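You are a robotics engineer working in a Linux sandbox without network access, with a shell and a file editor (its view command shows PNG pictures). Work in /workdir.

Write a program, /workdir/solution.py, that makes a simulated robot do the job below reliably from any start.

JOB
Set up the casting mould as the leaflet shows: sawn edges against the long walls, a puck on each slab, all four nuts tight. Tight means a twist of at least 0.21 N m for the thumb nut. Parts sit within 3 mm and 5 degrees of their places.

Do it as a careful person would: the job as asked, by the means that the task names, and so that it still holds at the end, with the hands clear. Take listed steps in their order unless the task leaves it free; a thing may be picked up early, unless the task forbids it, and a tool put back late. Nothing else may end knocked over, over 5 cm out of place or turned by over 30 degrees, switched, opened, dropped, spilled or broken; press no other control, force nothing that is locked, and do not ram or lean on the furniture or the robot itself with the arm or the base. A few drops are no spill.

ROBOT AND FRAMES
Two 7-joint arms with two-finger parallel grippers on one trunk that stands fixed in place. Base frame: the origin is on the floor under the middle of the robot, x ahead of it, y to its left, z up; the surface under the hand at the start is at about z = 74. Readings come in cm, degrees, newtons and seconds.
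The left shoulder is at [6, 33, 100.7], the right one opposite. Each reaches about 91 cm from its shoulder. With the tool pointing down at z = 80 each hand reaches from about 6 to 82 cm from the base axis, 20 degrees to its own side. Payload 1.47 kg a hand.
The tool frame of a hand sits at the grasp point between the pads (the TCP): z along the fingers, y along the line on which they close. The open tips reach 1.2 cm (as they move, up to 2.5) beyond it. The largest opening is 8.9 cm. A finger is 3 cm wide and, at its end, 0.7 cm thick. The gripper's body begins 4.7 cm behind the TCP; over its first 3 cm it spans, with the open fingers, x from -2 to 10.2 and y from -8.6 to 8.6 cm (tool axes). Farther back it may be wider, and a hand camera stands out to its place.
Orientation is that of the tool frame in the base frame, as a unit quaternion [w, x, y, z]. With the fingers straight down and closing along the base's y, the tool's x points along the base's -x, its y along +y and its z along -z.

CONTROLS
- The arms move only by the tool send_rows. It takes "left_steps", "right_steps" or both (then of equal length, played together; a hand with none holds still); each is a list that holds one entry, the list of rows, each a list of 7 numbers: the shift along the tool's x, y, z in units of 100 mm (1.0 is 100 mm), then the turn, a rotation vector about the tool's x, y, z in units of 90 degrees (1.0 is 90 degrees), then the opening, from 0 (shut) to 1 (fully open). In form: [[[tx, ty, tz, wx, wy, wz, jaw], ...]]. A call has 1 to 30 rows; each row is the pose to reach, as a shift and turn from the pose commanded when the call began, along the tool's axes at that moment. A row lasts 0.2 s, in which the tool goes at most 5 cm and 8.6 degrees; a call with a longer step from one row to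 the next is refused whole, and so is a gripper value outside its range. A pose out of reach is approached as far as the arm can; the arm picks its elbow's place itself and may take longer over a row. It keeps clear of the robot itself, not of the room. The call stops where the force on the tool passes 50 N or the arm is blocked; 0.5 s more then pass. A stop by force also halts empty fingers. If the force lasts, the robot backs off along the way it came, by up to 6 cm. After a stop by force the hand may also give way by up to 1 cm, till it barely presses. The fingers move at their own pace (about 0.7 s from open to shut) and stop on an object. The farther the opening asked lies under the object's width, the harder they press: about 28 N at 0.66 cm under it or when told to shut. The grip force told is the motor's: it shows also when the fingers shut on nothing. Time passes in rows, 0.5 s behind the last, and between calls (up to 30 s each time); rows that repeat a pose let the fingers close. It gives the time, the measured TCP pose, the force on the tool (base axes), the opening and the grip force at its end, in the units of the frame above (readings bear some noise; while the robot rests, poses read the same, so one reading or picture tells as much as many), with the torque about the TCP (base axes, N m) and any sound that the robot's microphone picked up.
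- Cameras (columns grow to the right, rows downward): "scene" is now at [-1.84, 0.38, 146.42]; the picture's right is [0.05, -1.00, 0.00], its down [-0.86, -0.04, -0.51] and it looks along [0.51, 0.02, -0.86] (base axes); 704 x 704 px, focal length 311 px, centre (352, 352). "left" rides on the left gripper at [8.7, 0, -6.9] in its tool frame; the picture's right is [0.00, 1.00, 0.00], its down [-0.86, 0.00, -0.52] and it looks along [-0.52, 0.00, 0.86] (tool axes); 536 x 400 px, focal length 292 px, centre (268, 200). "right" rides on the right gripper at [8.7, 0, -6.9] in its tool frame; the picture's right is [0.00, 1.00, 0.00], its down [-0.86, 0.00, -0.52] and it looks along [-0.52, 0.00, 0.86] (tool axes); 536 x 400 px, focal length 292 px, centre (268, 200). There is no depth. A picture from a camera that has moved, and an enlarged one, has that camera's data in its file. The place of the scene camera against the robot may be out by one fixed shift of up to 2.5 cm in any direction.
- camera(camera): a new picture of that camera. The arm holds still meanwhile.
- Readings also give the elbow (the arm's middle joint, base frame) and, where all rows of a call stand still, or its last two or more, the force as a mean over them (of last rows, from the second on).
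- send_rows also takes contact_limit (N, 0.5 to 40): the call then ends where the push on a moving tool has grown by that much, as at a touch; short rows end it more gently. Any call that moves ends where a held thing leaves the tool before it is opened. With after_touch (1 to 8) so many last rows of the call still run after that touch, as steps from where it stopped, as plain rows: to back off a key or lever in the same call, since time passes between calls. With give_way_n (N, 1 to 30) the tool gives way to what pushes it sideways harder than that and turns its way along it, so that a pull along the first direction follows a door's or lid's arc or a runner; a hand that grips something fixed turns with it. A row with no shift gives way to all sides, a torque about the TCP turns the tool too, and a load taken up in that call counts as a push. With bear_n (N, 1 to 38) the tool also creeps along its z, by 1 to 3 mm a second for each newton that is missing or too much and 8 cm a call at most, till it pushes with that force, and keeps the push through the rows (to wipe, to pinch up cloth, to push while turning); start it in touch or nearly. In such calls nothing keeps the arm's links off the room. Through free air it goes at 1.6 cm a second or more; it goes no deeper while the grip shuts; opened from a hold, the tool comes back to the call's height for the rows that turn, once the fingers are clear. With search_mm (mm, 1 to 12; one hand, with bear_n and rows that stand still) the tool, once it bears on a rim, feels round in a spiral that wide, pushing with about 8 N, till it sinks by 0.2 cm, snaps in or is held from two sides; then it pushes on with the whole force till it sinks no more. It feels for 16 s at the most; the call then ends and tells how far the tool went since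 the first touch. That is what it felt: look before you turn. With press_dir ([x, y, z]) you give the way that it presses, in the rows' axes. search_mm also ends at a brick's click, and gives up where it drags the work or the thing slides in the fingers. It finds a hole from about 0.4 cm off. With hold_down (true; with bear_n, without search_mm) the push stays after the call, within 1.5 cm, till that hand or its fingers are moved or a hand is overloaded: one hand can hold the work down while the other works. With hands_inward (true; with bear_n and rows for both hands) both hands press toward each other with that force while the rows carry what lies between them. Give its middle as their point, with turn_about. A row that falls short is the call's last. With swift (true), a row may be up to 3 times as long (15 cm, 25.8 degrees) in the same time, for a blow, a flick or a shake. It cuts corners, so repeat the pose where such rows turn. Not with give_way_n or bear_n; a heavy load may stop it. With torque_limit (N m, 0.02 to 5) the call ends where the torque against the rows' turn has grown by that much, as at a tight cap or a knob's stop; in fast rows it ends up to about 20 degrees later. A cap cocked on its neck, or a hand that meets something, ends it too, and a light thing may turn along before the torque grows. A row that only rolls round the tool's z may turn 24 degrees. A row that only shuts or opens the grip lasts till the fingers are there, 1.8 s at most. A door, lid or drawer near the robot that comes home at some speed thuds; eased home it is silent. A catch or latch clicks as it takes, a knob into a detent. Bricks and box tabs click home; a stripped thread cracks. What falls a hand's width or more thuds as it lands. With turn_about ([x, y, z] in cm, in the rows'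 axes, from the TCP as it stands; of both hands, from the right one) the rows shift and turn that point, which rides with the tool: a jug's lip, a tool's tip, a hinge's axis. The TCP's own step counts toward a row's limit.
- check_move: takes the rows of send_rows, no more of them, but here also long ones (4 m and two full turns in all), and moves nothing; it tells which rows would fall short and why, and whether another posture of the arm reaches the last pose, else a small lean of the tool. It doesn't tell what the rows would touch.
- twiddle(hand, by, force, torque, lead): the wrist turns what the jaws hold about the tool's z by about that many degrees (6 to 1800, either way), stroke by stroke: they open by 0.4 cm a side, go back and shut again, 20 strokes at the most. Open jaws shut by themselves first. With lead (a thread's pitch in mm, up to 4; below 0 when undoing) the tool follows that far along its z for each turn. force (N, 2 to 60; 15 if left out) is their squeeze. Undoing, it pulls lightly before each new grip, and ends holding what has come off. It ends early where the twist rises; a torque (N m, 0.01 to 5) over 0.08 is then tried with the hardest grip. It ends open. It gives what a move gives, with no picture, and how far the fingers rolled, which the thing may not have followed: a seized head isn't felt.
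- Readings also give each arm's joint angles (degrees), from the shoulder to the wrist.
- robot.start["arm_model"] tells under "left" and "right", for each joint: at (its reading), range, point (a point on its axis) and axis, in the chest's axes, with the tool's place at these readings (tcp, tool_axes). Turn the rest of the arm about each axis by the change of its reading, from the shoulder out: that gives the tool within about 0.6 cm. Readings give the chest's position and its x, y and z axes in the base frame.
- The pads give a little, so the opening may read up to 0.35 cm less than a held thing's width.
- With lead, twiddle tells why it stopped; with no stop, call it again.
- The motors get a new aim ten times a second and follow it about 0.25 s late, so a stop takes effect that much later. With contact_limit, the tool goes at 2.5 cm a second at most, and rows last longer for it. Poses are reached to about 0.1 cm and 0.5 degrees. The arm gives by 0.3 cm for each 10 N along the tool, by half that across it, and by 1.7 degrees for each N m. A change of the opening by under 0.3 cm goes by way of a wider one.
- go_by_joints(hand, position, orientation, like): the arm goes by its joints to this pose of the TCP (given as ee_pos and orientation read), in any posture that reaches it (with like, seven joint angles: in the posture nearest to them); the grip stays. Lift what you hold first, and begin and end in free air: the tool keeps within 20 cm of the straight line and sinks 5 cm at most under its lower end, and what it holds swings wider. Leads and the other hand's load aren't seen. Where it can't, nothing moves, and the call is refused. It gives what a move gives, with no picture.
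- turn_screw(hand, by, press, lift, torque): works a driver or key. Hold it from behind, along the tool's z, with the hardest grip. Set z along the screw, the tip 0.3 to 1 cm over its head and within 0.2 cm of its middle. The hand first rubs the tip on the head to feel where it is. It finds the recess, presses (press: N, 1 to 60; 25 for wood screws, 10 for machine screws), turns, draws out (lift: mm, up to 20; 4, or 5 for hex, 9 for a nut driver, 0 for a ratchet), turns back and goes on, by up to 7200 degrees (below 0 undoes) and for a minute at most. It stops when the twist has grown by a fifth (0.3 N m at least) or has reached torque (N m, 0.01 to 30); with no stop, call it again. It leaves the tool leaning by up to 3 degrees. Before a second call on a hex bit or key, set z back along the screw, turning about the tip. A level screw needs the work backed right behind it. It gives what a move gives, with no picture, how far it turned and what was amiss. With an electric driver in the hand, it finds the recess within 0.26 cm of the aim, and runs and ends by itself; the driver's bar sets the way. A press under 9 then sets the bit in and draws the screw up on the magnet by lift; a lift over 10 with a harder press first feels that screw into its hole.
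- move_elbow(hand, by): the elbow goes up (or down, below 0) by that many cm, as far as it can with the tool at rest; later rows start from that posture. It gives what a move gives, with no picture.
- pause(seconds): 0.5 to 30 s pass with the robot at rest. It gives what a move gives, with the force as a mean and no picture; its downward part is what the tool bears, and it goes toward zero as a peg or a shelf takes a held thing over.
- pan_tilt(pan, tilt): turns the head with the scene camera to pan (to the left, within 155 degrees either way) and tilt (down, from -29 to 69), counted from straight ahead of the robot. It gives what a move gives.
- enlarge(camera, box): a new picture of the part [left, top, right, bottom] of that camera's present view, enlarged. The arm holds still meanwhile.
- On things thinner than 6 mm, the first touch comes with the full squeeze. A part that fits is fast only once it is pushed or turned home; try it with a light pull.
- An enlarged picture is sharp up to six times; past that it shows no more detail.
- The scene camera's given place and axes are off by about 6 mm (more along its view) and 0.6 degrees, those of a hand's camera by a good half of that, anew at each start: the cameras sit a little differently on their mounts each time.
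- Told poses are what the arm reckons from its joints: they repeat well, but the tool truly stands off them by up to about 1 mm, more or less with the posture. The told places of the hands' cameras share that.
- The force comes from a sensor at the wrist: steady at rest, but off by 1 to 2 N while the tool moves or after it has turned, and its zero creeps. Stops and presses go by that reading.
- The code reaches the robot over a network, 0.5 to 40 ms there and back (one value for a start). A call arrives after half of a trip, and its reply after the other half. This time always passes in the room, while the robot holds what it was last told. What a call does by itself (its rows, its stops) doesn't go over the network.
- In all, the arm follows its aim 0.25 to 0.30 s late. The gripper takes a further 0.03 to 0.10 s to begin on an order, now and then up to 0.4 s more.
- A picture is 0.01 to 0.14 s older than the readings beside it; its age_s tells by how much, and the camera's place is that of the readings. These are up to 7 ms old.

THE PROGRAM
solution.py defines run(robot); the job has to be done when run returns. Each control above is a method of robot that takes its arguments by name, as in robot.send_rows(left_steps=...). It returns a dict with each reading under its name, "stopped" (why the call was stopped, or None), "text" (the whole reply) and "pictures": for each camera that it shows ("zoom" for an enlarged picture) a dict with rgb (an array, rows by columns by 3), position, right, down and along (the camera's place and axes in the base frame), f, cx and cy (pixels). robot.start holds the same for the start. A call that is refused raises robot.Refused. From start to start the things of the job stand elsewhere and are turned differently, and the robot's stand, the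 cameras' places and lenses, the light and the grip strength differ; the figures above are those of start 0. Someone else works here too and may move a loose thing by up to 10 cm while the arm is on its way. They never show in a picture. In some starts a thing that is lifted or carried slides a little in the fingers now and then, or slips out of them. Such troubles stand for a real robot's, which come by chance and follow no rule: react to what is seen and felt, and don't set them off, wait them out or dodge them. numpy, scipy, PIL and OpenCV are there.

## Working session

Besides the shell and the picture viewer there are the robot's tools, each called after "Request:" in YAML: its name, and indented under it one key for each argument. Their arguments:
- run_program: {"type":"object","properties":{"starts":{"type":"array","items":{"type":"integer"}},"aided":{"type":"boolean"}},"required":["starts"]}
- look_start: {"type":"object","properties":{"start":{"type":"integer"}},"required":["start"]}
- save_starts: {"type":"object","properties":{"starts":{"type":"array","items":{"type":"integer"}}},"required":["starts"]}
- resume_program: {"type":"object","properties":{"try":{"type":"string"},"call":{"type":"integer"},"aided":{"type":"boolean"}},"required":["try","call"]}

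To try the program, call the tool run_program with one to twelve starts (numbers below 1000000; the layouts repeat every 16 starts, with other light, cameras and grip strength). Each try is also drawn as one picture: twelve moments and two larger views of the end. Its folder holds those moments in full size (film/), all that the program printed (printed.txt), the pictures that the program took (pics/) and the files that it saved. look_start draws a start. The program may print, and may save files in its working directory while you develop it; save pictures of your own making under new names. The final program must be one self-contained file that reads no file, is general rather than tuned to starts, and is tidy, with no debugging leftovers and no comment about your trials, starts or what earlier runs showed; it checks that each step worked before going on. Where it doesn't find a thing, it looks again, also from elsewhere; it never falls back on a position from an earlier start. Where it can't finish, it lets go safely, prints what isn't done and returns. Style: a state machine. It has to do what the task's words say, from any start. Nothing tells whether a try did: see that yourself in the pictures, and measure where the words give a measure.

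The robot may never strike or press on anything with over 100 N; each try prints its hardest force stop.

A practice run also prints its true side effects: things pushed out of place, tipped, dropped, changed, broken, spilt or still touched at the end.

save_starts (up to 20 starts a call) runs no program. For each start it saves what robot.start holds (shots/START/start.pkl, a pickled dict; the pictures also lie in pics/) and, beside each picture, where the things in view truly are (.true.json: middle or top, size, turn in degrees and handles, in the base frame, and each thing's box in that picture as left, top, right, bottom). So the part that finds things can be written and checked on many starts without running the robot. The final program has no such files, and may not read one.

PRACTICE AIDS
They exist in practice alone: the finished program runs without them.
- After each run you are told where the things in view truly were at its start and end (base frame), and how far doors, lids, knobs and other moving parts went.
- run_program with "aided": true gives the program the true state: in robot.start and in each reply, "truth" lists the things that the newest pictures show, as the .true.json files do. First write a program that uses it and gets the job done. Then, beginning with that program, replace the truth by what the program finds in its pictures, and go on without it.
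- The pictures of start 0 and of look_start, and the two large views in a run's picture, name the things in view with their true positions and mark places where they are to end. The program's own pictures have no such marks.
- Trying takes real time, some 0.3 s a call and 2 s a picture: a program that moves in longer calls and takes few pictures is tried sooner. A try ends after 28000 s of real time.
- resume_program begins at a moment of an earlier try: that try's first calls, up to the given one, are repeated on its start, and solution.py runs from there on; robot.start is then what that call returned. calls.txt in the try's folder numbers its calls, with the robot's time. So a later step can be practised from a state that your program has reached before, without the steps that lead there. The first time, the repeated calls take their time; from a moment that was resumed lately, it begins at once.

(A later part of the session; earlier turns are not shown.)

```bash
cd /workdir && cat src/50_rig.py src/55_bench.py
```

```text
# ---------------------------------------------------------------------------
# The robot: arms, moves and pictures
# ---------------------------------------------------------------------------

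ROWS_PER_CALL = 30
CRUISE_LEVELS = TABLE_TOP + np.array([0, 5.8, 8, 10.3, 12, 16, 22])
SWING_LEVEL = TABLE_TOP + 16


class Trouble(Exception):
    """A step did not go as planned."""


def anywhere(joints):
    return True


def line(A, B, step=4.0, spin=8.0):
    """Poses from A (left out) to B, at most `step` cm and `spin` degrees apart."""
    distance, degrees = apart(A, B)
    n = int(max(1, np.ceil(distance / step), np.ceil(degrees / spin)))
    return [between(A, B, k / n) for k in range(1, n + 1)]


def sweep(A, B, long_way=False, bow=np.zeros(3)):
    """Poses from A (left out) to B that begin and end gently and bow out by the vector `bow`."""
    _, _, z, w = Rotation.from_matrix((B @ inv(A))[:3, :3]).as_quat(canonical=True)
    twist = np.degrees(2 * np.arctan2(z, w))
    twist -= long_way * np.copysign(360, twist)
    tilt, way = rotvec(turn(Z, -twist) @ B @ inv(A)), B[:3, 3] - A[:3, 3]
    rows = max((np.linalg.norm(way) + np.pi * np.linalg.norm(bow)) / 4.6, (abs(twist) + np.linalg.norm(tilt)) / 8.2)
    if rows < 0.01:
        return []
    speeds = np.r_[0.25, 0.6, np.ones(max(0, int(np.ceil(rows - 1.7)))), 0.6, 0.25]
    return [pose((turn(Z, s * twist) @ turn(tilt, s) @ A)[:3, :3], A[:3, 3] + s * way + np.sin(np.pi * s) * bow)
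            for s in np.cumsum(speeds) / speeds.sum()]


def arc(T, point, degrees, step, rise=0.0):
    """Poses from T (left out) round the vertical through a point, which begin and end gently."""
    speeds = np.r_[0.4, np.ones(max(0, int(np.ceil(abs(degrees) / step - 0.8)))), 0.4]
    return [turned_about(raised(T, s * rise), point, Z, s * degrees) for s in np.cumsum(speeds) / speeds.sum()]


def settled(path):
    """The path, with time at its end for the arm to come to rest."""
    return list(path) + [path[-1]] * 2


def backed(T, distance):
    return T @ shift(0, 0, -distance)


class Arm:
    def __init__(self, name, start):
        self.name, self.camera = name, Camera(name)
        self.kinematics = Kinematics(start["arm_model"][name], start["chest position"])
        self.side = self.kinematics.side
        self.rest = tool_pose(self.kinematics.shoulder + [29, 23 * self.side, 1], -20 * self.side, 10)
        self.rest_joints = self.kinematics.joints(self.rest)
        self.held = self.grip = self.width = None
        self.dead_ends = []
        self.read(start)
        self.jaw = self.gap

    def read(self, reply):
        w, *xyz = reply[f"{self.name}_orientation"]
        self.T = pose(Rotation.from_quat([*xyz, w]).as_matrix(), reply[f"{self.name}_ee_pos"])
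        self.gap, self.squeeze = reply[f"{self.name}_finger_gap"], reply[f"{self.name}_grip_force"]
        self.force, self.torque, self.joints = (np.array(reply[f"{self.name}_{key}"], float)
                                                for key in ("wrist_force", "torque", "joint angles"))
        if self.held:
            self.held.T = self.T @ self.grip

    def take(self, body):
        self.held, self.grip = body, inv(self.T) @ body.T

    def has_lost_hold(self):
        """Whether the fingers have closed further or, where the shut fingers of both hands hold, no longer bear."""
        return self.gap < self.width - 0.5 if self.width else self.force[1] * self.side < 4

    def load(self):
        """The gripper with what it holds, in the tool's frame."""
        return Hull.joined([gripper(self.gap)] + ([self.held.shape.hull.moved(self.grip)] if self.held else []))

    def links(self):
        return Solids([rod(a - 0.6 * r * unit(b - a), b + 0.6 * r * unit(b - a), r)
                       for a, b, r in self.kinematics.links(self.joints)])

    def after(self, joints, path):
        """The joint angles at the end of a path, or None if the arm can't follow it."""
        passed = self.kinematics.follow(joints, path)
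        return np.vstack([joints, passed])[-1] if len(passed) == len(path) else None

    def inward(self, point):
        return unit((self.kinematics.shoulder - point) * [1, 1, 0])

    def above(self, T):
        """A pose near T that is high enough for a swing."""
        rise = max(0, SWING_LEVEL - self.load().moved(T).points[:, 2].min())
        options = [shift(rise * (Z + share * self.inward(T[:3, 3]))) @ T for share in (0, 0.5, 1)]
        return options[np.argmin(np.minimum(self.kinematics.strain(options), 50) + [0, 0.2, 0.5])]


class Rig:
    def __init__(self, robot):
        self.robot = robot
        self.arms = self.left, self.right = Arm("left", robot.start), Arm("right", robot.start)
        self.head = Camera("scene")
        self.overview = None

    def other(self, arm):
        return self.right if arm is self.left else self.left

    def holders(self, body):
        return [arm for arm in self.arms if arm.held is body]

    def frame_between_hands(self):
        across = unit(self.left.T[:3, 3] - self.right.T[:3, 3])
        _, _, down, middle = (self.left.T + self.right.T)[:3].T / 2
        ahead = unit(np.cross(down, across))
        return pose(np.column_stack([ahead, across, np.cross(ahead, across)]), middle)

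    def call(self, control, **arguments):
        try:
            reply = getattr(self.robot, control)(**arguments)
        except self.robot.Refused as refusal:
            raise Trouble(f"{control} was refused: {refusal}") from None
        for arm in self.arms:
            if f"{arm.name}_ee_pos" in reply:
                arm.read(reply)
        return reply

    def play(self, paths, **options):
        """Takes each arm through its list of poses. Returns why that ended early, or None."""
        count, starts = max(len(path) for path in paths.values()), {arm: arm.T for arm in paths}
        for first in range(0, count, ROWS_PER_CALL):
            steps = {}
            for arm, path in paths.items():
                poses = (list(path) + [path[-1]] * (count - len(path)))[first:first + ROWS_PER_CALL]
                jaw = float(np.clip(arm.jaw / FULL_GAP, 0, 1))
                rows = [to_vector(inv(starts[arm]) @ T) / [10, 10, 10, 90, 90, 90] for T in poses]
                steps[f"{arm.name}_steps"], starts[arm] = [[row.tolist() + [jaw] for row in rows]], poses[-1]
            stopped = self.call("send_rows", **steps, **options)["stopped"]
            if stopped:
                return stopped
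        return None

    def move(self, arm, goal, step=4.0, **options):
        return self.play({arm: settled(line(arm.T, goal, step))}, **options)

    def set_jaw(self, arm, gap):
        arm.jaw = gap
        self.play({arm: [arm.T] * 2})

    def drive(self, paths, **options):
        """Like play, but the arms have to get through."""
        stopped = self.play({arm: settled(path or [arm.T]) for arm, path in paths.items()}, **options)
        if stopped:
            raise Trouble(stopped)
        if any(path and apart(arm.T, path[-1])[0] > 1.0 for arm, path in paths.items()):
            raise Trouble("a move fell short")

    def route(self, arm, joints, start, goal, load, obstacles, onward, other_joints):
        """A way for the load that is free, as low and as straight as can be, or None.

        `onward` tells whether the arm can go on from the joint angles that it ends with.
        """
        other_links = self.other(arm).kinematics.balls(other_joints)
        ends = [load.moved(T) for T in (start, goal)]
        end_gaps = [hull.gap(obstacles) for hull in ends]
        inward, tried = arm.inward((start[:3, 3] + goal[:3, 3]) / 2), set()

        def clear(T):
            hull = load.moved(T)
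            away = [np.linalg.norm((hull.points - end.points)[:, :2], axis=1).min() for end in ends]
            return hull.gap(obstacles, 1.6) > min(1.5, *(gap - 0.15 + 0.15 * d for gap, d in zip(end_gaps, away)))

        for bow, long_way in itertools.product((0, 5, 12, -8, 22), (False, True)):
            failures = 0
            for level in CRUISE_LEVELS[int(apart(start, goal)[0] > 8):]:
                rises = [max(0, level - hull.points[:, 2].min()) for hull in ends]
                if (bow, long_way, *rises) in tried or failures > 1:
                    continue
                tried.add((bow, long_way, *rises))
                A, B = (shift(rise * Z + max(0, rise - 4) * 0.06 * max(bow, 0) * inward) @ T
                        for rise, T in zip(rises, (start, goal)))
                path = sweep(start, A) + sweep(A, B, long_way, bow * inward) + sweep(B, goal)
                if not all(map(clear, path)):
                    continue
                passed = np.vstack([joints, arm.kinematics.follow(joints, path)])
                if (len(passed) > len(path) and onward(passed[-1])
                        and all(gap_between_balls(arm.kinematics.balls(q), other_links) > 0 for q in passed[1::2])):
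                    return path
                failures += 1
        return None

    def glide(self, arm, goal, obstacles, onward=anywhere):
        """Goes to the goal round the obstacles, out of the present posture. Tells whether there was a way."""
        other = self.other(arm)
        obstacles = Hull.joined([obstacles, gripper(other.gap).moved(other.T)])
        path = self.route(arm, arm.joints, arm.T, goal, arm.load(), obstacles, onward, other.joints)
        if path:
            self.drive({arm: path})
        return path is not None

    def posture_for(self, arm, goal, obstacles, onward=anywhere):
        """Joint angles above the goal from which the arm can come down to it and go on, or None."""
        if sum(distance < 4 and degrees < 20 for distance, degrees in (apart(T, goal) for T in arm.dead_ends)) > 1:
            return None
        high, other = arm.above(goal), self.other(arm)
        postures, strains = arm.kinematics.postures(high)
        other_links = other.kinematics.balls(other.rest_joints)
        for k in np.argsort(strains[0])[[0, 2, 3, 5]]:
            if np.isfinite(strains[0, k]) and gap_between_balls(arm.kinematics.balls(postures[0, k]), other_links) > 0:
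                joints = arm.after(postures[0, k], sweep(high, goal))
                if joints is not None and onward(joints):
                    return postures[0, k]
        return None

    def travel(self, arm, goal, obstacles, onward=anywhere):
        """Goes up, swings over into a fresh posture, and comes down to the goal."""
        distance, degrees = apart(arm.T, goal)
        if distance < 0.2 and degrees < 1:
            return
        if (arm.held or (distance < 12 and degrees < 45)) and self.glide(arm, goal, obstacles, onward):
            return
        posture = self.posture_for(arm, goal, obstacles, onward)
        if posture is not None:
            rise = sweep(arm.T, arm.above(arm.T))
            if rise:
                self.play({arm: rise})
            if not self.swing(arm, posture, obstacles):
                if self.swing(arm, arm.rest_joints, obstacles) or self.glide(arm, arm.rest, obstacles):
                    self.swing(arm, posture, obstacles)
        if not self.glide(arm, goal, obstacles):
            arm.dead_ends += [] if goal is arm.rest else [goal]
            raise Trouble(f"no free way for the {arm.name} hand")

    def park(self, arm, obstacles):
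        if apart(arm.T, arm.rest)[0] > 1:
            self.travel(arm, arm.rest, obstacles)

    def swing(self, arm, joints, obstacles):
        """Goes by the joints into a posture, if that way is free. Tells whether it did."""
        poses = [arm.kinematics.forward(q)[2] for q in np.linspace(arm.joints, joints, 12)]
        if any(arm.load().moved(T).gap(obstacles) < 2 for T in poses[1:]):
            return False
        *xyz, w = Rotation.from_matrix(poses[-1][:3, :3]).as_quat().tolist()
        try:
            self.call("go_by_joints", hand=arm.name, position=poses[-1][:3, 3].tolist(), orientation=[w, *xyz],
                      like=joints.tolist())
        except Trouble:
            return False
        return apart(arm.T, poses[-1])[0] < 1.5

    def view_of(self, picture, camera):
        parts = [solids for arm in self.arms
                 for solids in (gripper(arm.gap).solids.moved(arm.T).grown(0.25), arm.links())]
        view = View(picture, camera, Solids.joined(parts))
        for arm in self.arms:
            if camera is arm.camera:
                view.told = arm.T @ HAND_CAMERA
        return view

    def snap(self, camera):
        view = self.view_of(self.call("camera", camera=camera.name)["pictures"][camera.name], camera)
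        if camera is self.head:
            self.overview = view
        return view

    def zoom(self, points):
        """An enlarged picture from the head that takes in these points."""
        size = self.overview.size
        pixels = self.overview.project(points)
        side = int(np.clip(np.ptp(pixels, axis=0).max() + 8, size.min() / 6, size.min()))
        left, top = np.clip((pixels.min(0) + pixels.max(0) - side) / 2, 0, size - side).astype(int).tolist()
        reply = self.call("enlarge", camera="scene", box=[left, top, left + side, top + side])
        return self.view_of(reply["pictures"]["zoom"], self.head)

# ---------------------------------------------------------------------------
# What is known of the bench
# ---------------------------------------------------------------------------

WALL_HEIGHT = 2 * LONG_WALL.half[2]
BAR_TOP = WALL_HEIGHT + 2 * BAR.half[2]


@dataclasses.dataclass(eq=False)
class Slot:
    """A part's place on the plate; `entry` is how far it slides down between guides to get there."""
    name: str
    shape: Shape
    T: np.ndarray
    entry: float
    body: Body = None
    done: bool = False


def leaflet_slots():
    """The places of the parts, in the order of the leaflet's steps."""
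    rows, sides = {"far": 1, "near": -1}, {"left": 1, "right": -1}
    quarters = [(f"{row} {side}", rows[row], sides[side]) for row in rows for side in sides]
    slab_x, slab_top = STUD_X - LONG_WALL.half[1] - RED_SLAB.half[1], 2 * RED_SLAB.half[2]
    slots = []

    def add(where, shape, x, y, bottom, yaw, entry):
        slots.append(Slot(f"{where} {shape.name}", shape, shift(x, y, bottom + shape.half[2]) @ turn(Z, yaw), entry))

    for row, a in rows.items():
        add(row, LONG_WALL, a * STUD_X, 0, 0, a * 90, STUD_HEIGHT)
    for side, b in (("left", 1), ("middle", 0), ("right", -1)):
        add(side, SHORT_WALL, 0, b * GROOVE_STEP, 0, 0, WALL_HEIGHT)
    for where, a, b in quarters:
        add(where, YELLOW_SLAB if a == b else RED_SLAB, a * slab_x, b * STUD_Y, 0, a * 90, WALL_HEIGHT)
    for where, a, b in quarters:
        add(where, PUCK, a * (slab_x + 0.1), b * STUD_Y, slab_top, 0, 0)
    for side in ("right", "left"):
        add(side, BAR, 0, sides[side] * STUD_Y, WALL_HEIGHT, 0, STUD_HEIGHT - WALL_HEIGHT)
    for where, a, b in quarters:
        add(where, NUT, a * STUD_X, b * STUD_Y, BAR_TOP, 0, STUD_HEIGHT - BAR_TOP)
    return slots


def levelled(T):
    """The pose turned so that its most nearly vertical axis is vertical."""
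    axis = T[:3, np.abs(T[2, :3]).argmax()]
    axis = axis * np.sign(axis[2])
    return turned_about(T, T[:3, 3], unit(np.cross(axis, Z)), angle(axis, Z))


def on_its_side(body):
    """Whether a part has to be turned over before it can go into the mould."""
    return min(angle((body.T @ flip)[:3, 2], Z) for flip in body.shape.flips) > 50


class Bench:
    def __init__(self):
        self.slots, self.parts = leaflet_slots(), []
        self.table = Body(TABLE, shift(0, 0, TABLE_TOP))
        self.plate = self.board = self.leaflet = None

    def assembly(self):
        return [self.plate] + [slot.body for slot in self.slots if slot.body]

    def loose_parts(self, shape=None):
        return [b for b in self.parts if b not in self.assembly() and shape in (None, b.shape)]

    def missing(self, shape):
        return KIT[shape] - sum(b.shape is shape for b in self.parts)

    def scenery(self, *without):
        return [b for b in (self.table, self.board, self.leaflet, self.plate, *self.parts) if b and b not in without]

    def obstacles(self, *without):
        return Hull.joined([b.hull() for b in self.scenery(*without)])

    def is_over_plate(self, point):
        return np.all(np.abs(apply(inv(self.plate.T), point)[:2]) < np.array(PLATE[:2]) / 2)

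    def straying(self, point):
        """How far a point is outside the strip round the board in which there is surely some table under it."""
        at = apply(inv(self.board.T), point)[:2]
        return np.linalg.norm(at - np.clip(at, np.add(BOARD[::2], (-2, -4.7)), np.add(BOARD[1::2], 4.7)))

    def settle(self, body):
        """Lays a part that was seen nearly flat on the table, the board or the plate exactly so, if nothing props it."""
        corners, T = body.shape.corners, levelled(body.T)
        around = self.obstacles(body).near(body.p, body.shape.half[0] + 4)
        if body.shape.round and abs(T[2, 2]) < 0.5:
            T = body.T
        for level in (TABLE_TOP, BOARD_TOP, BOARD_TOP + RAIL_HEIGHT, PLATE_TOP):
            flat = body.shape.resting(T, level)
            change = np.abs(apply(flat, corners) - apply(body.T, corners))[:, 2].max()
            borne = around.solids.distance(np.r_[body.p[:2], level - 0.3][None])[0] < 0
            if change < 0.25 or (change < 0.8 and borne and body.shape.hull.moved(flat).gap(around) > -0.1):
                body.T = flat
                return
        body.T = raised(body.T, -np.clip(body.hull().gap(around), -0.2, 0.3))

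    def pose_of(self, slot):
        return self.plate.T @ slot.T

    def aim_for(self, slot):
        """The slot's pose, going by the walls that guide the part, since these have some play."""
        T = self.pose_of(slot)
        if slot.shape is SHORT_WALL:
            far, near = (apply(s.body.T @ inv(s.T), (s.T[0, 3], *slot.T[1:3, 3])) for s in self.slots[:2])
            return shift((far + near) / 2) @ turn(Z, heading(far - near))
        if slot.shape in SLABS:
            walls = [s for s in self.slots if s.shape is SHORT_WALL and abs(s.T[1, 3] - slot.T[1, 3]) < GROOVE_STEP]
            middle = np.mean([apply(s.body.T, (slot.T[0, 3], 0, 0)) for s in walls], 0)
            return T @ shift(apply(inv(T), middle)[0], 0, 0)
        return T

    def misplacement(self, slot, body):
        """The shift (in the slot's axes) and the turn by which a part is off a slot."""
        poses = [inv(self.pose_of(slot)) @ body.T @ flip for flip in body.shape.flips]
        return poses[0][:3, 3], min(angle(T[:3, 2], Z) if body.shape.round else apart(T, np.eye(4))[1] for T in poses)

    def is_home(self, slot, body):
        offset, degrees = self.misplacement(slot, body)
        return np.hypot(*offset[:2]) < 0.3 and abs(offset[2]) < 0.3 and degrees < (10 if body.shape.round else 4)

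    def has_entered(self, slot, body):
        """Whether a part is in its slot, or needs only to be pushed or screwed home."""
        (x, y, z), degrees = self.misplacement(slot, body)
        if slot.shape in SLABS:
            return abs(x) < 0.6 and -0.4 < y < 5 and abs(z) < 0.35 and degrees < 8
        if slot.shape is NUT:
            return np.hypot(x, y) < 0.3 and -0.4 < z < slot.entry and degrees < 12
        return self.is_home(slot, body)

    def enter(self, slot, body):
        """Notes that a part is in a slot."""
        body.T = min((body.T @ flip for flip in body.shape.flips), key=lambda T: apart(T, self.pose_of(slot))[1])
        slot.body, slot.done = body, slot.shape is not NUT and self.is_home(slot, body)
        height = body.p[2] if slot.shape is NUT else self.pose_of(slot)[2, 3]
        body.T = levelled(raised(body.T, height - body.p[2]))

    def adopt(self):
        """Enters the loose parts that lie in empty slots."""
        for slot in self.slots:
            for body in self.loose_parts(slot.shape):
                if not slot.body and self.has_entered(slot, body):
                    self.enter(slot, body)

    def site_of(self, body, rolls=(0,)):
        """Where a part lies; for a rough grip it may be taken as if it were rolled a little."""
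        if body.shape.round and abs(body.T[2, 2]) < 0.9999:
            body.T = body.T @ turn(Z, heading(body.T[2, :2]))
        poses = [body.shape.resting(body.T @ turn(X, roll), body.bottom()) for roll in rolls]
        site = Site(body.shape, poses, self.obstacles(body), 4.0, (np.array(rolls) / 16) ** 2)
        site.origin, site.ceiling = body.T, body.top()[2] - 0.4 if len(rolls) > 1 else np.inf
        return site

    def site_in(self, slot, body=None):
        """Where the part is let go: a slab short of its wall, to leave room for a finger, and a nut on its stud."""
        T, poses, costs = self.pose_of(slot), [], []
        if slot.shape in SLABS:
            for short, tilt in itertools.product((1.6, 1.9, 2.2, 2.6, 3.2, 4.0), (0, 5, 10, 15)):
                U = T @ shift(0, short, 0)
                U = turned_about(U, U[:3, 3], self.plate.T[:3, 1], -tilt)
                poses.append(slot.shape.resting(U, PLATE_TOP))
                costs.append(0.3 * short + (tilt / 12) ** 2)
        site = Site(slot.shape, poses or [T], self.obstacles(body), slot.entry, costs or 0.0, (0.5, 0.25))
        site.origin, site.spins = T, 5 if slot.shape is NUT else 1
        return site

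    def site_before(self, slot):
        """Where a long wall can stand on the plate for both hands to take it by its ends."""
        shorts = np.arange(4.0, 2 * STUD_X - 2.2, 1.4)
        poses = [self.plate.T @ slot.T @ shift(0, short, 0) for short in shorts]
        return Site(slot.shape, poses, self.obstacles(), STUD_HEIGHT, 0.05 * shorts)

    def stage_for(self, body, ways=(np.eye(4),)):
        """The free spots on the board and the plate."""
        shape, obstacles, poses, costs = body.shape, self.obstacles(body), [], []
        yaws = range(0, 180 if len(shape.flips) == 4 else 360, 20)
        if shape.round:
            yaws = [0] if ways[0][2, 2] == 1 else range(0, 360, 45)
        spots = [(apply(self.board.T, (x, y, 0)), self.board) for x in np.arange(-19, 9, 2.5) for y in range(-39, 40, 3)]
        if not shape.round:
            spots += [(apply(self.plate.T, (x, y, 0)), self.plate) for x in (-3, -1.5, 0) for y in np.arange(-2, 3) * 3.125]
        for spot, support in spots:
            if shape.round and (spot[0] > self.board.p[0] - 13 or obstacles.solids.distance((spot + 3.5 * Z)[None])[0] < 3.45):
                continue
            around, floor = obstacles.near(spot, shape.half[0] + 5), support.solids().subset([0])
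            for yaw, way in itertools.product(yaws, ways):
                T = shape.resting(shift(spot) @ turn(Z, yaw) @ way, spot[2])
                feet = np.c_[apply(T, shape.corners)[:, :2], np.full(len(shape.corners), spot[2] - 0.7)]
                if floor.distance(feet).max() < -0.6 and shape.hull.moved(raised(T, 0.6)).gap(around, 0.6) > 0.55:
                    poses.append(T)
                    costs.append(0.01 * np.linalg.norm(spot - body.p))
        return Site(shape, poses, obstacles, costs=costs)

    def air_for(self, body):
        """Poses above the board at which the hands can meet."""
        spots = itertools.product((-17, -8), (-12, 0, 12), (13, 19))
        poses = [shift(self.board.p[0] + x, y, TABLE_TOP + z) @ turn(Z, side * yaw) @ turn(X, roll) for x, y, z in spots
                 for side in (1, -1) for yaw in (65, 90, 115) for roll in range(0, 360, 30)]
        return Site(body.shape, poses, self.obstacles(body), 0, [0.1 * (T[2, 3] - TABLE_TOP - 13) for T in poses], (1.0,), True)
```

```bash
cd /workdir && cat src/60_plan.py src/62_choose.py
```

```text
# ---------------------------------------------------------------------------
# Planning how a part gets from where it lies to its place
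# ---------------------------------------------------------------------------

STANDOFF = 7.0
LEAST_GAP = 0.1
EASY, AWKWARD = 3.5, 7.0
SPIN_STEP = 15


def grip_pose(width, lean, along, height):
    """The tool pose, facing +x, that has the finger tips at `along` and their lowest corner at `height`."""
    T, tip = tool_pose((0, 0, 0), 0, lean), tip_reach(width)
    touch, corner = apply(T, [(-np.sin(np.radians(lean)), 0, tip), (-np.sign(lean) * PAD_HALF_WIDTH, 0, tip)])
    return shift(along - touch[0], 0, height - corner[2]) @ T


def round_grips(shape):
    radius, top = shape.half[0], shape.half[2]
    barrel = np.linspace(KNOB_FOOT if shape is NUT else -top, top, 20)[:, None] * Z
    for lean, along, floor in itertools.product((-30, -15, 0, 15, 30, 38, 45, 52, 60), (0, 0.4, -0.4, 0.8, -0.8),
                                                (0.3, -0.3)):
        T = grip_pose(2 * radius, lean, along, floor - top)
        x, _, z = apply(inv(T), barrel).T
        cover = np.mean((np.abs(x) < PAD_HALF_WIDTH - 0.2) & (z < tip_reach(2 * radius) - 0.1))
        if cover > 0.35 and (lean in (-30, -15, 45, 60) or (along, floor) == (0, 0.3)):
            yield T, 2 * radius, 3 * (1 - cover) ** 2 + abs(along) + ((lean - 15) / 40) ** 2
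    for lean in (75, 90, 105):
        yield backed(tool_pose(barrel.mean(0), 0, lean), tip_reach(2 * radius) - 0.55), 2 * radius, 1.5


def long_grips(shape):
    length, slab = shape.half[0], shape in SLABS
    places = (0.5, -3.9, 3.0) if slab else np.array([0, 0.18, -0.18, 0.36, -0.36, 0.6, -0.6]) * length
    heft = {LONG_WALL: 0.09, BAR: 0.12, SHORT_WALL: 0.05}.get(shape, 0.2)
    taken = []
    for up, ahead in itertools.product((Z, -Z, Y, -Y), (X, -X)):
        frame = pose(np.column_stack([ahead, np.cross(up, ahead), up]))
        if any(np.allclose(flip @ frame, other, atol=1e-6) for flip in shape.flips for other in taken):
            continue
        taken.append(frame)
        height, width = 2 * abs(up @ shape.half), 2 * abs(frame[:3, 1] @ shape.half)
        depths = (2.3, 1.3) if shape is SHORT_WALL else (2.3,)
        floors = height - np.array(depths) if height > 3 else [0.25, 0.75 if slab else height / 2]
        for lean, along, floor in itertools.product((0, 15, 28, 40, 50), places, floors):
            span, middle = width, 0
            if slab and up[2]:
                edge = np.interp(along + np.linspace(-1.2, 1.2, 7), np.linspace(-length, length, len(LIVE_EDGE)), LIVE_EDGE)
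                span, middle = edge.max() + shape.half[1], (edge.max() - shape.half[1]) / 2
            T = shift(along, middle, 0) @ frame @ grip_pose(span, lean, 0, floor - height / 2)
            if Hull(HAND_BODY).moved(T).gap(shape.hull) > 0.4:
                yield T, span, heft * along ** 2 + (lean / 45) ** 2 / (height - floor) + 0.5 / (height - floor)


class Grips:
    """The ways to hold a shape (tool poses in its frame), and the turns that leave it the same."""

    def __init__(self, shape):
        self.T, self.width, self.cost = map(np.array, zip(*(round_grips if shape.round else long_grips)(shape)))
        spins = range(0, 360, SPIN_STEP if shape.round else 360)
        self.flips = np.array([flip @ turn(Z, spin) for flip in shape.flips for spin in spins])


grips_for = functools.lru_cache(None)(Grips)


@dataclasses.dataclass
class Hold:
    """A hand on a part at a site."""
    arm: Arm
    site: object
    part: np.ndarray
    flip: np.ndarray
    grip: np.ndarray
    width: float
    opening: float
    cost: float
    grip_number: int

    pose = property(lambda self: self.part @ self.flip)
    tool = property(lambda self: self.pose @ self.grip)

    def distrust(self):
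        """Makes this grip a little less likely to be chosen again."""
        self.site.grips.cost[self.grip_number] += 0.4


class Site:
    """Poses at which a part lies or may be put, and how well each hand can hold it there.

    `origin` is the pose that the poses were derived from, `spins` how many steps the hand has to turn the part on,
    and `ceiling` the level that both finger tips have to get under.
    """

    def __init__(self, shape, poses, obstacles, entry=1.0, costs=0.0, margins=(1.0, 0.6, 0.35), aloft=False):
        self.shape, self.grips, self.poses = shape, grips_for(shape), np.reshape(poses, (-1, 4, 4))
        self.obstacles, self.entry, self.margins, self.aloft = obstacles, entry, margins, aloft
        self.costs, self.origin, self.spins, self.ceiling = np.broadcast_to(costs, len(self.poses)), None, 1, np.inf
        for name in ("strains", "surroundings", "opening", "hold"):
            setattr(self, name, functools.lru_cache(None)(getattr(self, name)))

    def strains(self, arm):
        """Cost by pose, flip and grip, as far as the arm's reach goes."""
        tools = self.poses[:, None, None] @ (self.grips.flips[:, None] @ self.grips.T)
        x_rise, y_rise, z_rise, level = np.moveaxis(tools[..., 2, :], -1, 0)
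        upper_tip = level + tip_reach(self.grips.width) * z_rise + self.grips.width / 2 * np.abs(y_rise) - np.abs(x_rise)
        usable = (z_rise < (0.1 if self.aloft else -0.35)) & (upper_tip < self.ceiling)
        usable &= self.aloft | (np.abs(y_rise) < (0.15 if self.shape.round else 0.8))
        strains = np.full(usable.shape, np.inf)
        strains[usable] = np.concatenate([arm.kinematics.strain(raised(some, self.entry / 2))
                                          for some in np.array_split(tools[usable], 1 + usable.sum() // 2000)])
        return np.max([np.roll(strains, k, 1) for k in range(self.spins)], 0) + self.costs[:, None, None]

    def surroundings(self, index):
        return self.obstacles.near(self.poses[index, :3, 3], self.shape.half[0] + 22)

    def opening(self, index, flip, grip):
        """How wide the hand can be opened there and what the lack of room costs, or None."""
        T, width = self.poses[index] @ self.grips.flips[flip] @ self.grips.T[grip], self.grips.width[grip]
        around = self.surroundings(index)
        if gripper(width).moved(T).gap(around, 0.2) < LEAST_GAP:
            return None
        for rank, margin in enumerate(self.margins):
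            hand = gripper(width + 2 * margin + 0.2)
            if all(hand.moved(backed(T, d)).gap(around, 0.2) > LEAST_GAP for d in (0, 1.5, 4, STANDOFF)):
                level = unit(T[:3, 0] * [1, 1, 0])
                tight = any(hand.moved(shift(d * level) @ T).gap(around, 0.2) < LEAST_GAP for d in (0.4, -0.4))
                cramped = Hull(HAND_BODY).moved(T).gap(around, 0.6) < 0.5
                return min(width + 2 * margin, FULL_GAP), 0.35 * rank ** 2 + 1.5 * tight + 1.5 * cramped
        return None

    def make_hold(self, arm, index, flip, grip):
        rooms = [self.opening(index, (flip - k) % len(self.grips.flips), grip) for k in range(self.spins)]
        if not all(rooms):
            return None
        opening, cost = min(rooms)
        return Hold(arm, self, self.poses[index], self.grips.flips[flip], self.grips.T[grip], self.grips.width[grip],
                    opening, cost + self.strains(arm)[index, flip, grip], grip)

    def hold(self, arm, grip, index=None):
        """The best hold with this grip, at one pose or at any, or None."""
        strains, best = self.strains(arm)[:, :, grip], None
        for i, flip in ranked(strains if index is None else strains[[index]]):
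            i = i if index is None else index
            if best and best.cost <= strains[i, flip] + 0.05:
                break
            hold = self.make_hold(arm, i, flip, grip)
            best = hold if hold and (not best or hold.cost < best.cost) else best
        return best

    def hold_costs(self, arm):
        holds = [self.hold(arm, grip) for grip in range(len(self.grips.T))]
        return np.array([hold.cost if hold else np.inf for hold in holds]) + self.grips.cost


def ranked(costs):
    """The indices of the finite costs, the least first."""
    order = np.argsort(costs, axis=None)[:np.isfinite(costs).sum()]
    return zip(*(axis.tolist() for axis in np.unravel_index(order, costs.shape)))


@dataclasses.dataclass
class Carry:
    """One hand takes the part from one hold to the next."""
    pick: Hold
    put: Hold
    cost: float

    arm = property(lambda self: self.pick.arm)


def carries(arms, source, target, source_index=None, target_index=None, most=6):
    """The best ways to take the part from one site to another in one grip."""
    grips, found = source.grips, []
    bounds = np.array([grips.cost + sum((site.strains(arm).min(0, initial=np.inf) if i is None else site.strains(arm)[i]).min(0)
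                                        for site, i in ((source, source_index), (target, target_index)))
                       for arm in arms])
    for k, grip in ranked(bounds):
        if len(found) >= most and bounds[k, grip] > found[0].cost:
            break
        pick = source.hold(arms[k], grip, source_index)
        put = pick and target.hold(arms[k], grip, target_index)
        if put:
            found = sorted(found + [Carry(pick, put, pick.cost + put.cost + grips.cost[grip])], key=lambda c: c.cost)
    return found[:most]


def by_way_of(arms, source, stage, target, most=4):
    """Pairs of carries that set the part down on the way, to grip it anew."""
    if not len(stage.poses):
        return []
    bounds = sum(np.min([(stage.strains(arm).min(1) + site.hold_costs(arm)).min(1) for arm in arms], 0)
                 for site in (source, target))
    found = []
    for (index,) in itertools.islice(ranked(bounds), 60):
        if len(found) >= most and bounds[index] > total_cost(found[0]) - 0.3:
            break
        plan = carries(arms, source, stage, None, index, 1) + carries(arms, stage, target, index, None, 1)
        if len(plan) == 2:
            found = sorted(found + [plan], key=total_cost)
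    return found[:most]


def hand_to_hand(arms, source, air, target, most=4):
    """Pairs of carries between which the part goes from one hand to the other."""
    grips, found = source.grips, []
    takes = grips.flips[:, None] @ grips.T
    for giver, taker in (arms, arms[::-1]):
        give_costs, take_costs = source.hold_costs(giver), target.hold_costs(taker)
        if not (np.isfinite(give_costs).any() and np.isfinite(take_costs).any()):
            continue
        bounds = np.full((len(grips.T), *takes.shape[:2]), np.inf)
        for (first,) in ranked(give_costs):
            strain = (air.strains(giver)[:, 0, first, None, None] + air.strains(taker)).min(0)
            spaced = np.abs(takes[..., 0, 3] - grips.T[first, 0, 3]) > 2 * PAD_HALF_WIDTH + 0.7
            bounds[first][spaced] = (give_costs[first] + take_costs + strain)[spaced]
        count = 0
        for first, flip, second in ranked(bounds):
            if count >= most:
                break
            hands = (grips.T[first], grips.width[first]), (takes[flip, second], grips.width[second])
            if not all(gripper(w + 2).moved(backed(T, d)).gap(gripper(v).moved(U), 1) > 0.6
                       for (T, w), (U, v) in (hands, hands[::-1]) for d in (0, 2, STANDOFF)):
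                continue
            strains = air.strains(giver)[:, 0, first] + air.strains(taker)[:, flip, second]
            for (index,) in itertools.islice(ranked(strains), 25):
                give, take = air.make_hold(giver, index, 0, first), air.make_hold(taker, index, flip, second)
                if give and take and leaves_room(giver, giver.kinematics.joints(give.tool), take):
                    found.append([Carry(source.hold(giver, first), give, give_costs[first] + give.cost),
                                  Carry(take, target.hold(taker, second), take_costs[second] + take.cost)])
                    count += 1
                    break
    return sorted(found, key=total_cost)


def leaves_room(arm, joints, hold):
    """Whether an arm in this posture lets the other one come to its hold."""
    links, other = arm.kinematics.balls(joints), hold.arm.kinematics
    return all(gap_between_balls(links, other.balls(other.joints(backed(hold.tool, d)))) > 4 for d in (0, STANDOFF))


def total_cost(plan):
    return sum(carry.cost for carry in plan) + 2.5 * (len(plan) - 1)
HOVER = 0.7


def hover_over(hold):
    return hold.tool if hold.site.aloft else raised(hold.tool, hold.site.entry + HOVER)


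class Planner:
    def __init__(self, rig, bench):
        self.rig, self.bench = rig, bench

    def can_reach(self, arm, *poses):
        """A test of whether the arm, at the first of the poses, can go through the others and draw back."""
        path = [T for A, B in zip(poses, poses[1:] + (backed(poses[-1], STANDOFF),)) for T in line(A, B)]
        return lambda joints: arm.after(joints, path) is not None

    def can_put(self, hold):
        return self.can_reach(hold.arm, hover_over(hold), hold.tool)

    def can_carry(self, carry):
        """A test of whether the arm, standing off from the part, can get through the whole carry."""
        arm, pick, put = carry.arm, carry.pick, carry.put
        lifted = pick.tool if pick.site.aloft else raised(pick.tool, 1.5)
        load = Hull.joined([gripper(pick.width), pick.site.shape.hull.moved(inv(pick.grip))])

        def test(joints):
            joints = arm.after(joints, line(backed(pick.tool, STANDOFF), pick.tool) + [lifted])
            return joints is not None and self.rig.route(arm, joints, lifted, hover_over(put), load, pick.site.obstacles,
                                                         self.can_put(put), self.rig.other(arm).rest_joints) is not None
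        return test

    def first_workable(self, options):
        for body, plan in sorted(options, key=lambda option: total_cost(option[1])):
            if all(self.rig.posture_for(c.arm, backed(c.pick.tool, STANDOFF), c.pick.site.obstacles, self.can_carry(c))
                   is not None for c in plan):
                return body, plan
        return None

    def plan(self, slot):
        """A loose part for the slot, the carries that bring it there or nearer (or None), and the site that is aimed at."""
        arms, bench = self.rig.arms, self.bench
        parts = bench.loose_parts(slot.shape)
        sources = {body: bench.site_of(body) for body in [b for b in parts if bench.is_over_plate(b.p)] or parts}
        if not sources:
            raise Trouble(f"no {slot.shape.name} is to be seen")
        targets = [bench.site_in(slot)] + ([bench.site_before(slot)] if slot is bench.slots[0] else [])
        for target in targets:
            options = [(body, [carry]) for body, source in sources.items() for carry in carries(arms, source, target)]
            choice = self.first_workable([option for option in options if total_cost(option[1]) < EASY])
            if choice:
                return *choice, target
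        for body, source in sources.items():
            if on_its_side(body) and not slot.shape.round:
                options += [(body, plan) for plan in hand_to_hand(arms, source, bench.air_for(body), target)]
            else:
                options += [(body, plan) for plan in by_way_of(arms, source, bench.stage_for(body), target)]
        choice = self.first_workable([option for option in options if total_cost(option[1]) < AWKWARD])
        for body, source in sources.items():
            for plans in () if choice else self.first_steps(body, source):
                choice = self.first_workable([(body, plan) for plan in plans])
                if choice:
                    break
        return *(choice or self.first_workable(options) or (next(iter(sources)), None)), target

    def first_steps(self, body, source):
        """Lists of plans that only bring a part to lie better than it does."""
        arms, bench = self.rig.arms, self.bench
        if body.shape.round:
            for tilt in (15, 30, 90) if body.shape is PUCK else (0, 12, 65):
                yield [[carry] for carry in carries(arms, source, bench.stage_for(body, [turn(Y, tilt)]))]
            return
        if on_its_side(body):
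            yield hand_to_hand(arms, source, bench.air_for(body), bench.stage_for(body))
        flat = pose(levelled(body.T)[:3, :3])
        stage = bench.stage_for(body, [turn(Z, -heading(flat[:3, 0])) @ flat])
        yield [[carry] for carry in carries(arms, bench.site_of(body, range(-24, 25, 8)), stage)]

    def press(self, body, way):
        """An arm and a pose of its shut fingers on top of a part from which they can slide it that way, or None."""
        arms, obstacles, hand = self.rig.arms, self.bench.obstacles(body), gripper(0)
        around, top = obstacles.near(body.p, 30), body.top()
        tips, poses, costs = list(itertools.product((1.3, -1.3), (0.6, -0.6), [tip_reach(0)])), [], []
        for facing, lean, tilt in itertools.product(range(0, 360, 30), (0, 15, 30, 45), range(-30, 31, 10)):
            T = tool_pose((0, 0, 0), facing, lean) @ turn(X, tilt)
            corners = apply(T, tips)
            poses.append(shift(top - 0.4 * unit(way) - corners[corners[:, 2] < corners[:, 2].min() + 0.05].mean(0)) @ T)
            costs.append((lean / 30) ** 2 + (tilt / 20) ** 2)
        poses = np.array(poses)
        strains = [np.maximum(arm.kinematics.strain(poses), arm.kinematics.strain(shift(way) @ poses))
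                   + [apart(arm.T, T)[0] / 40 + apart(arm.T, T)[1] / 180 for T in poses] for arm in arms]
        for k, index in ranked(np.array(strains) + costs):
            path = raised(poses[index], 2.5), poses[index], shift(way) @ poses[index], shift(way + 2.5 * Z) @ poses[index]
            if (all(hand.moved(T).gap(around) > 0.3 for T in (*path, between(*path[1:3], 0.5)))
                    and self.rig.posture_for(arms[k], path[0], obstacles, self.can_reach(arms[k], *path)) is not None):
                return arms[k], path
        return None

    def drag_free(self, body):
        """An arm and the way of its fingers that slides a part to where it can be gripped."""
        around, ways = self.bench.obstacles(body).near(body.p, body.shape.half[0] + 30), []
        for direction, distance in itertools.product(range(0, 360, 30), (2.5, 4.5, 7)):
            way = apply(turn(Z, direction), distance * X)
            if (self.bench.straying(body.p + way) < self.bench.straying(body.p) + 0.1
                    and all(body.hull().moved(shift(s * way + 0.3 * Z)).gap(around) > 0.1 for s in (0.25, 0.5, 0.75, 1))):
                site = Site(body.shape, shift(0.8 * way) @ body.T, around)
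                ways.append((min(site.hold_costs(arm).min() for arm in self.rig.arms) + 0.1 * distance, way))
        for cost, way in sorted(ways, key=lambda pair: pair[0]):
            press = np.isfinite(cost) and self.press(body, way)
            if press:
                return press
        raise Trouble(f"there is no way to take hold of the {body.shape.name}")

    def drag_home(self, slot):
        """An arm and the way of its fingers that slides a slab against its wall."""
        home = self.bench.aim_for(slot) @ shift(0, -0.22, 0)
        press = self.press(slot.body, (home[:3, 3] - slot.body.p) * [1, 1, 0])
        if not press:
            raise Trouble(f"no hand can push the {slot.name} home")
        return press

    def end_holds(self):
        """For each arm, the pose (from the plate's axes at a long wall's middle) at which its shut fingers meet an end."""
        holds = {}
        for arm in self.rig.arms:
            T = tool_pose((0, 0, 0), 0, 33) @ turn(X, -33 * arm.side)
            tip = apply(T, (0, arm.side * PAD_THICKNESS, tip_reach(0)))
            holds[arm] = shift((0, arm.side * LONG_WALL.half[0], 0.3) - tip) @ T
        return holds

    def strokes(self, slot):
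        """A hold on the nut of a slot from which a hand can turn it clockwise, by how much, and a test for a posture."""
        obstacles, options = self.bench.obstacles(slot.body), []
        site = Site(NUT, self.bench.pose_of(slot), obstacles, slot.entry, margins=(0.6,))
        reach = {arm: site.strains(arm)[0] + site.grips.cost for arm in self.rig.arms}
        for arm, steps in itertools.product(self.rig.arms, (12, 9, 7, 5, 4, 3)):
            costs = np.max([np.roll(reach[arm], k, 0) for k in range(steps + 1)], 0)
            free = ((flip, grip) for flip, grip in ranked(costs)
                    if all(site.opening(0, (flip - k) % len(costs), grip) for k in range(steps + 1)))
            options += [(costs[flip, grip] + 8 / steps, site.make_hold(arm, 0, flip, grip), steps * SPIN_STEP)
                        for flip, grip in itertools.islice(free, 3)]
        for _, hold, degrees in sorted(options, key=lambda option: option[0]):
            start = backed(hold.tool, STANDOFF)
            path = line(start, hold.tool) + arc(hold.tool, hold.part[:3, 3], -degrees - 5, 8)

            def onward(joints):
                return hold.arm.after(joints, path) is not None
            if self.rig.posture_for(hold.arm, start, obstacles, onward) is not None:
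                return hold, degrees, onward
        raise Trouble(f"no hand can turn the {slot.name}")
```

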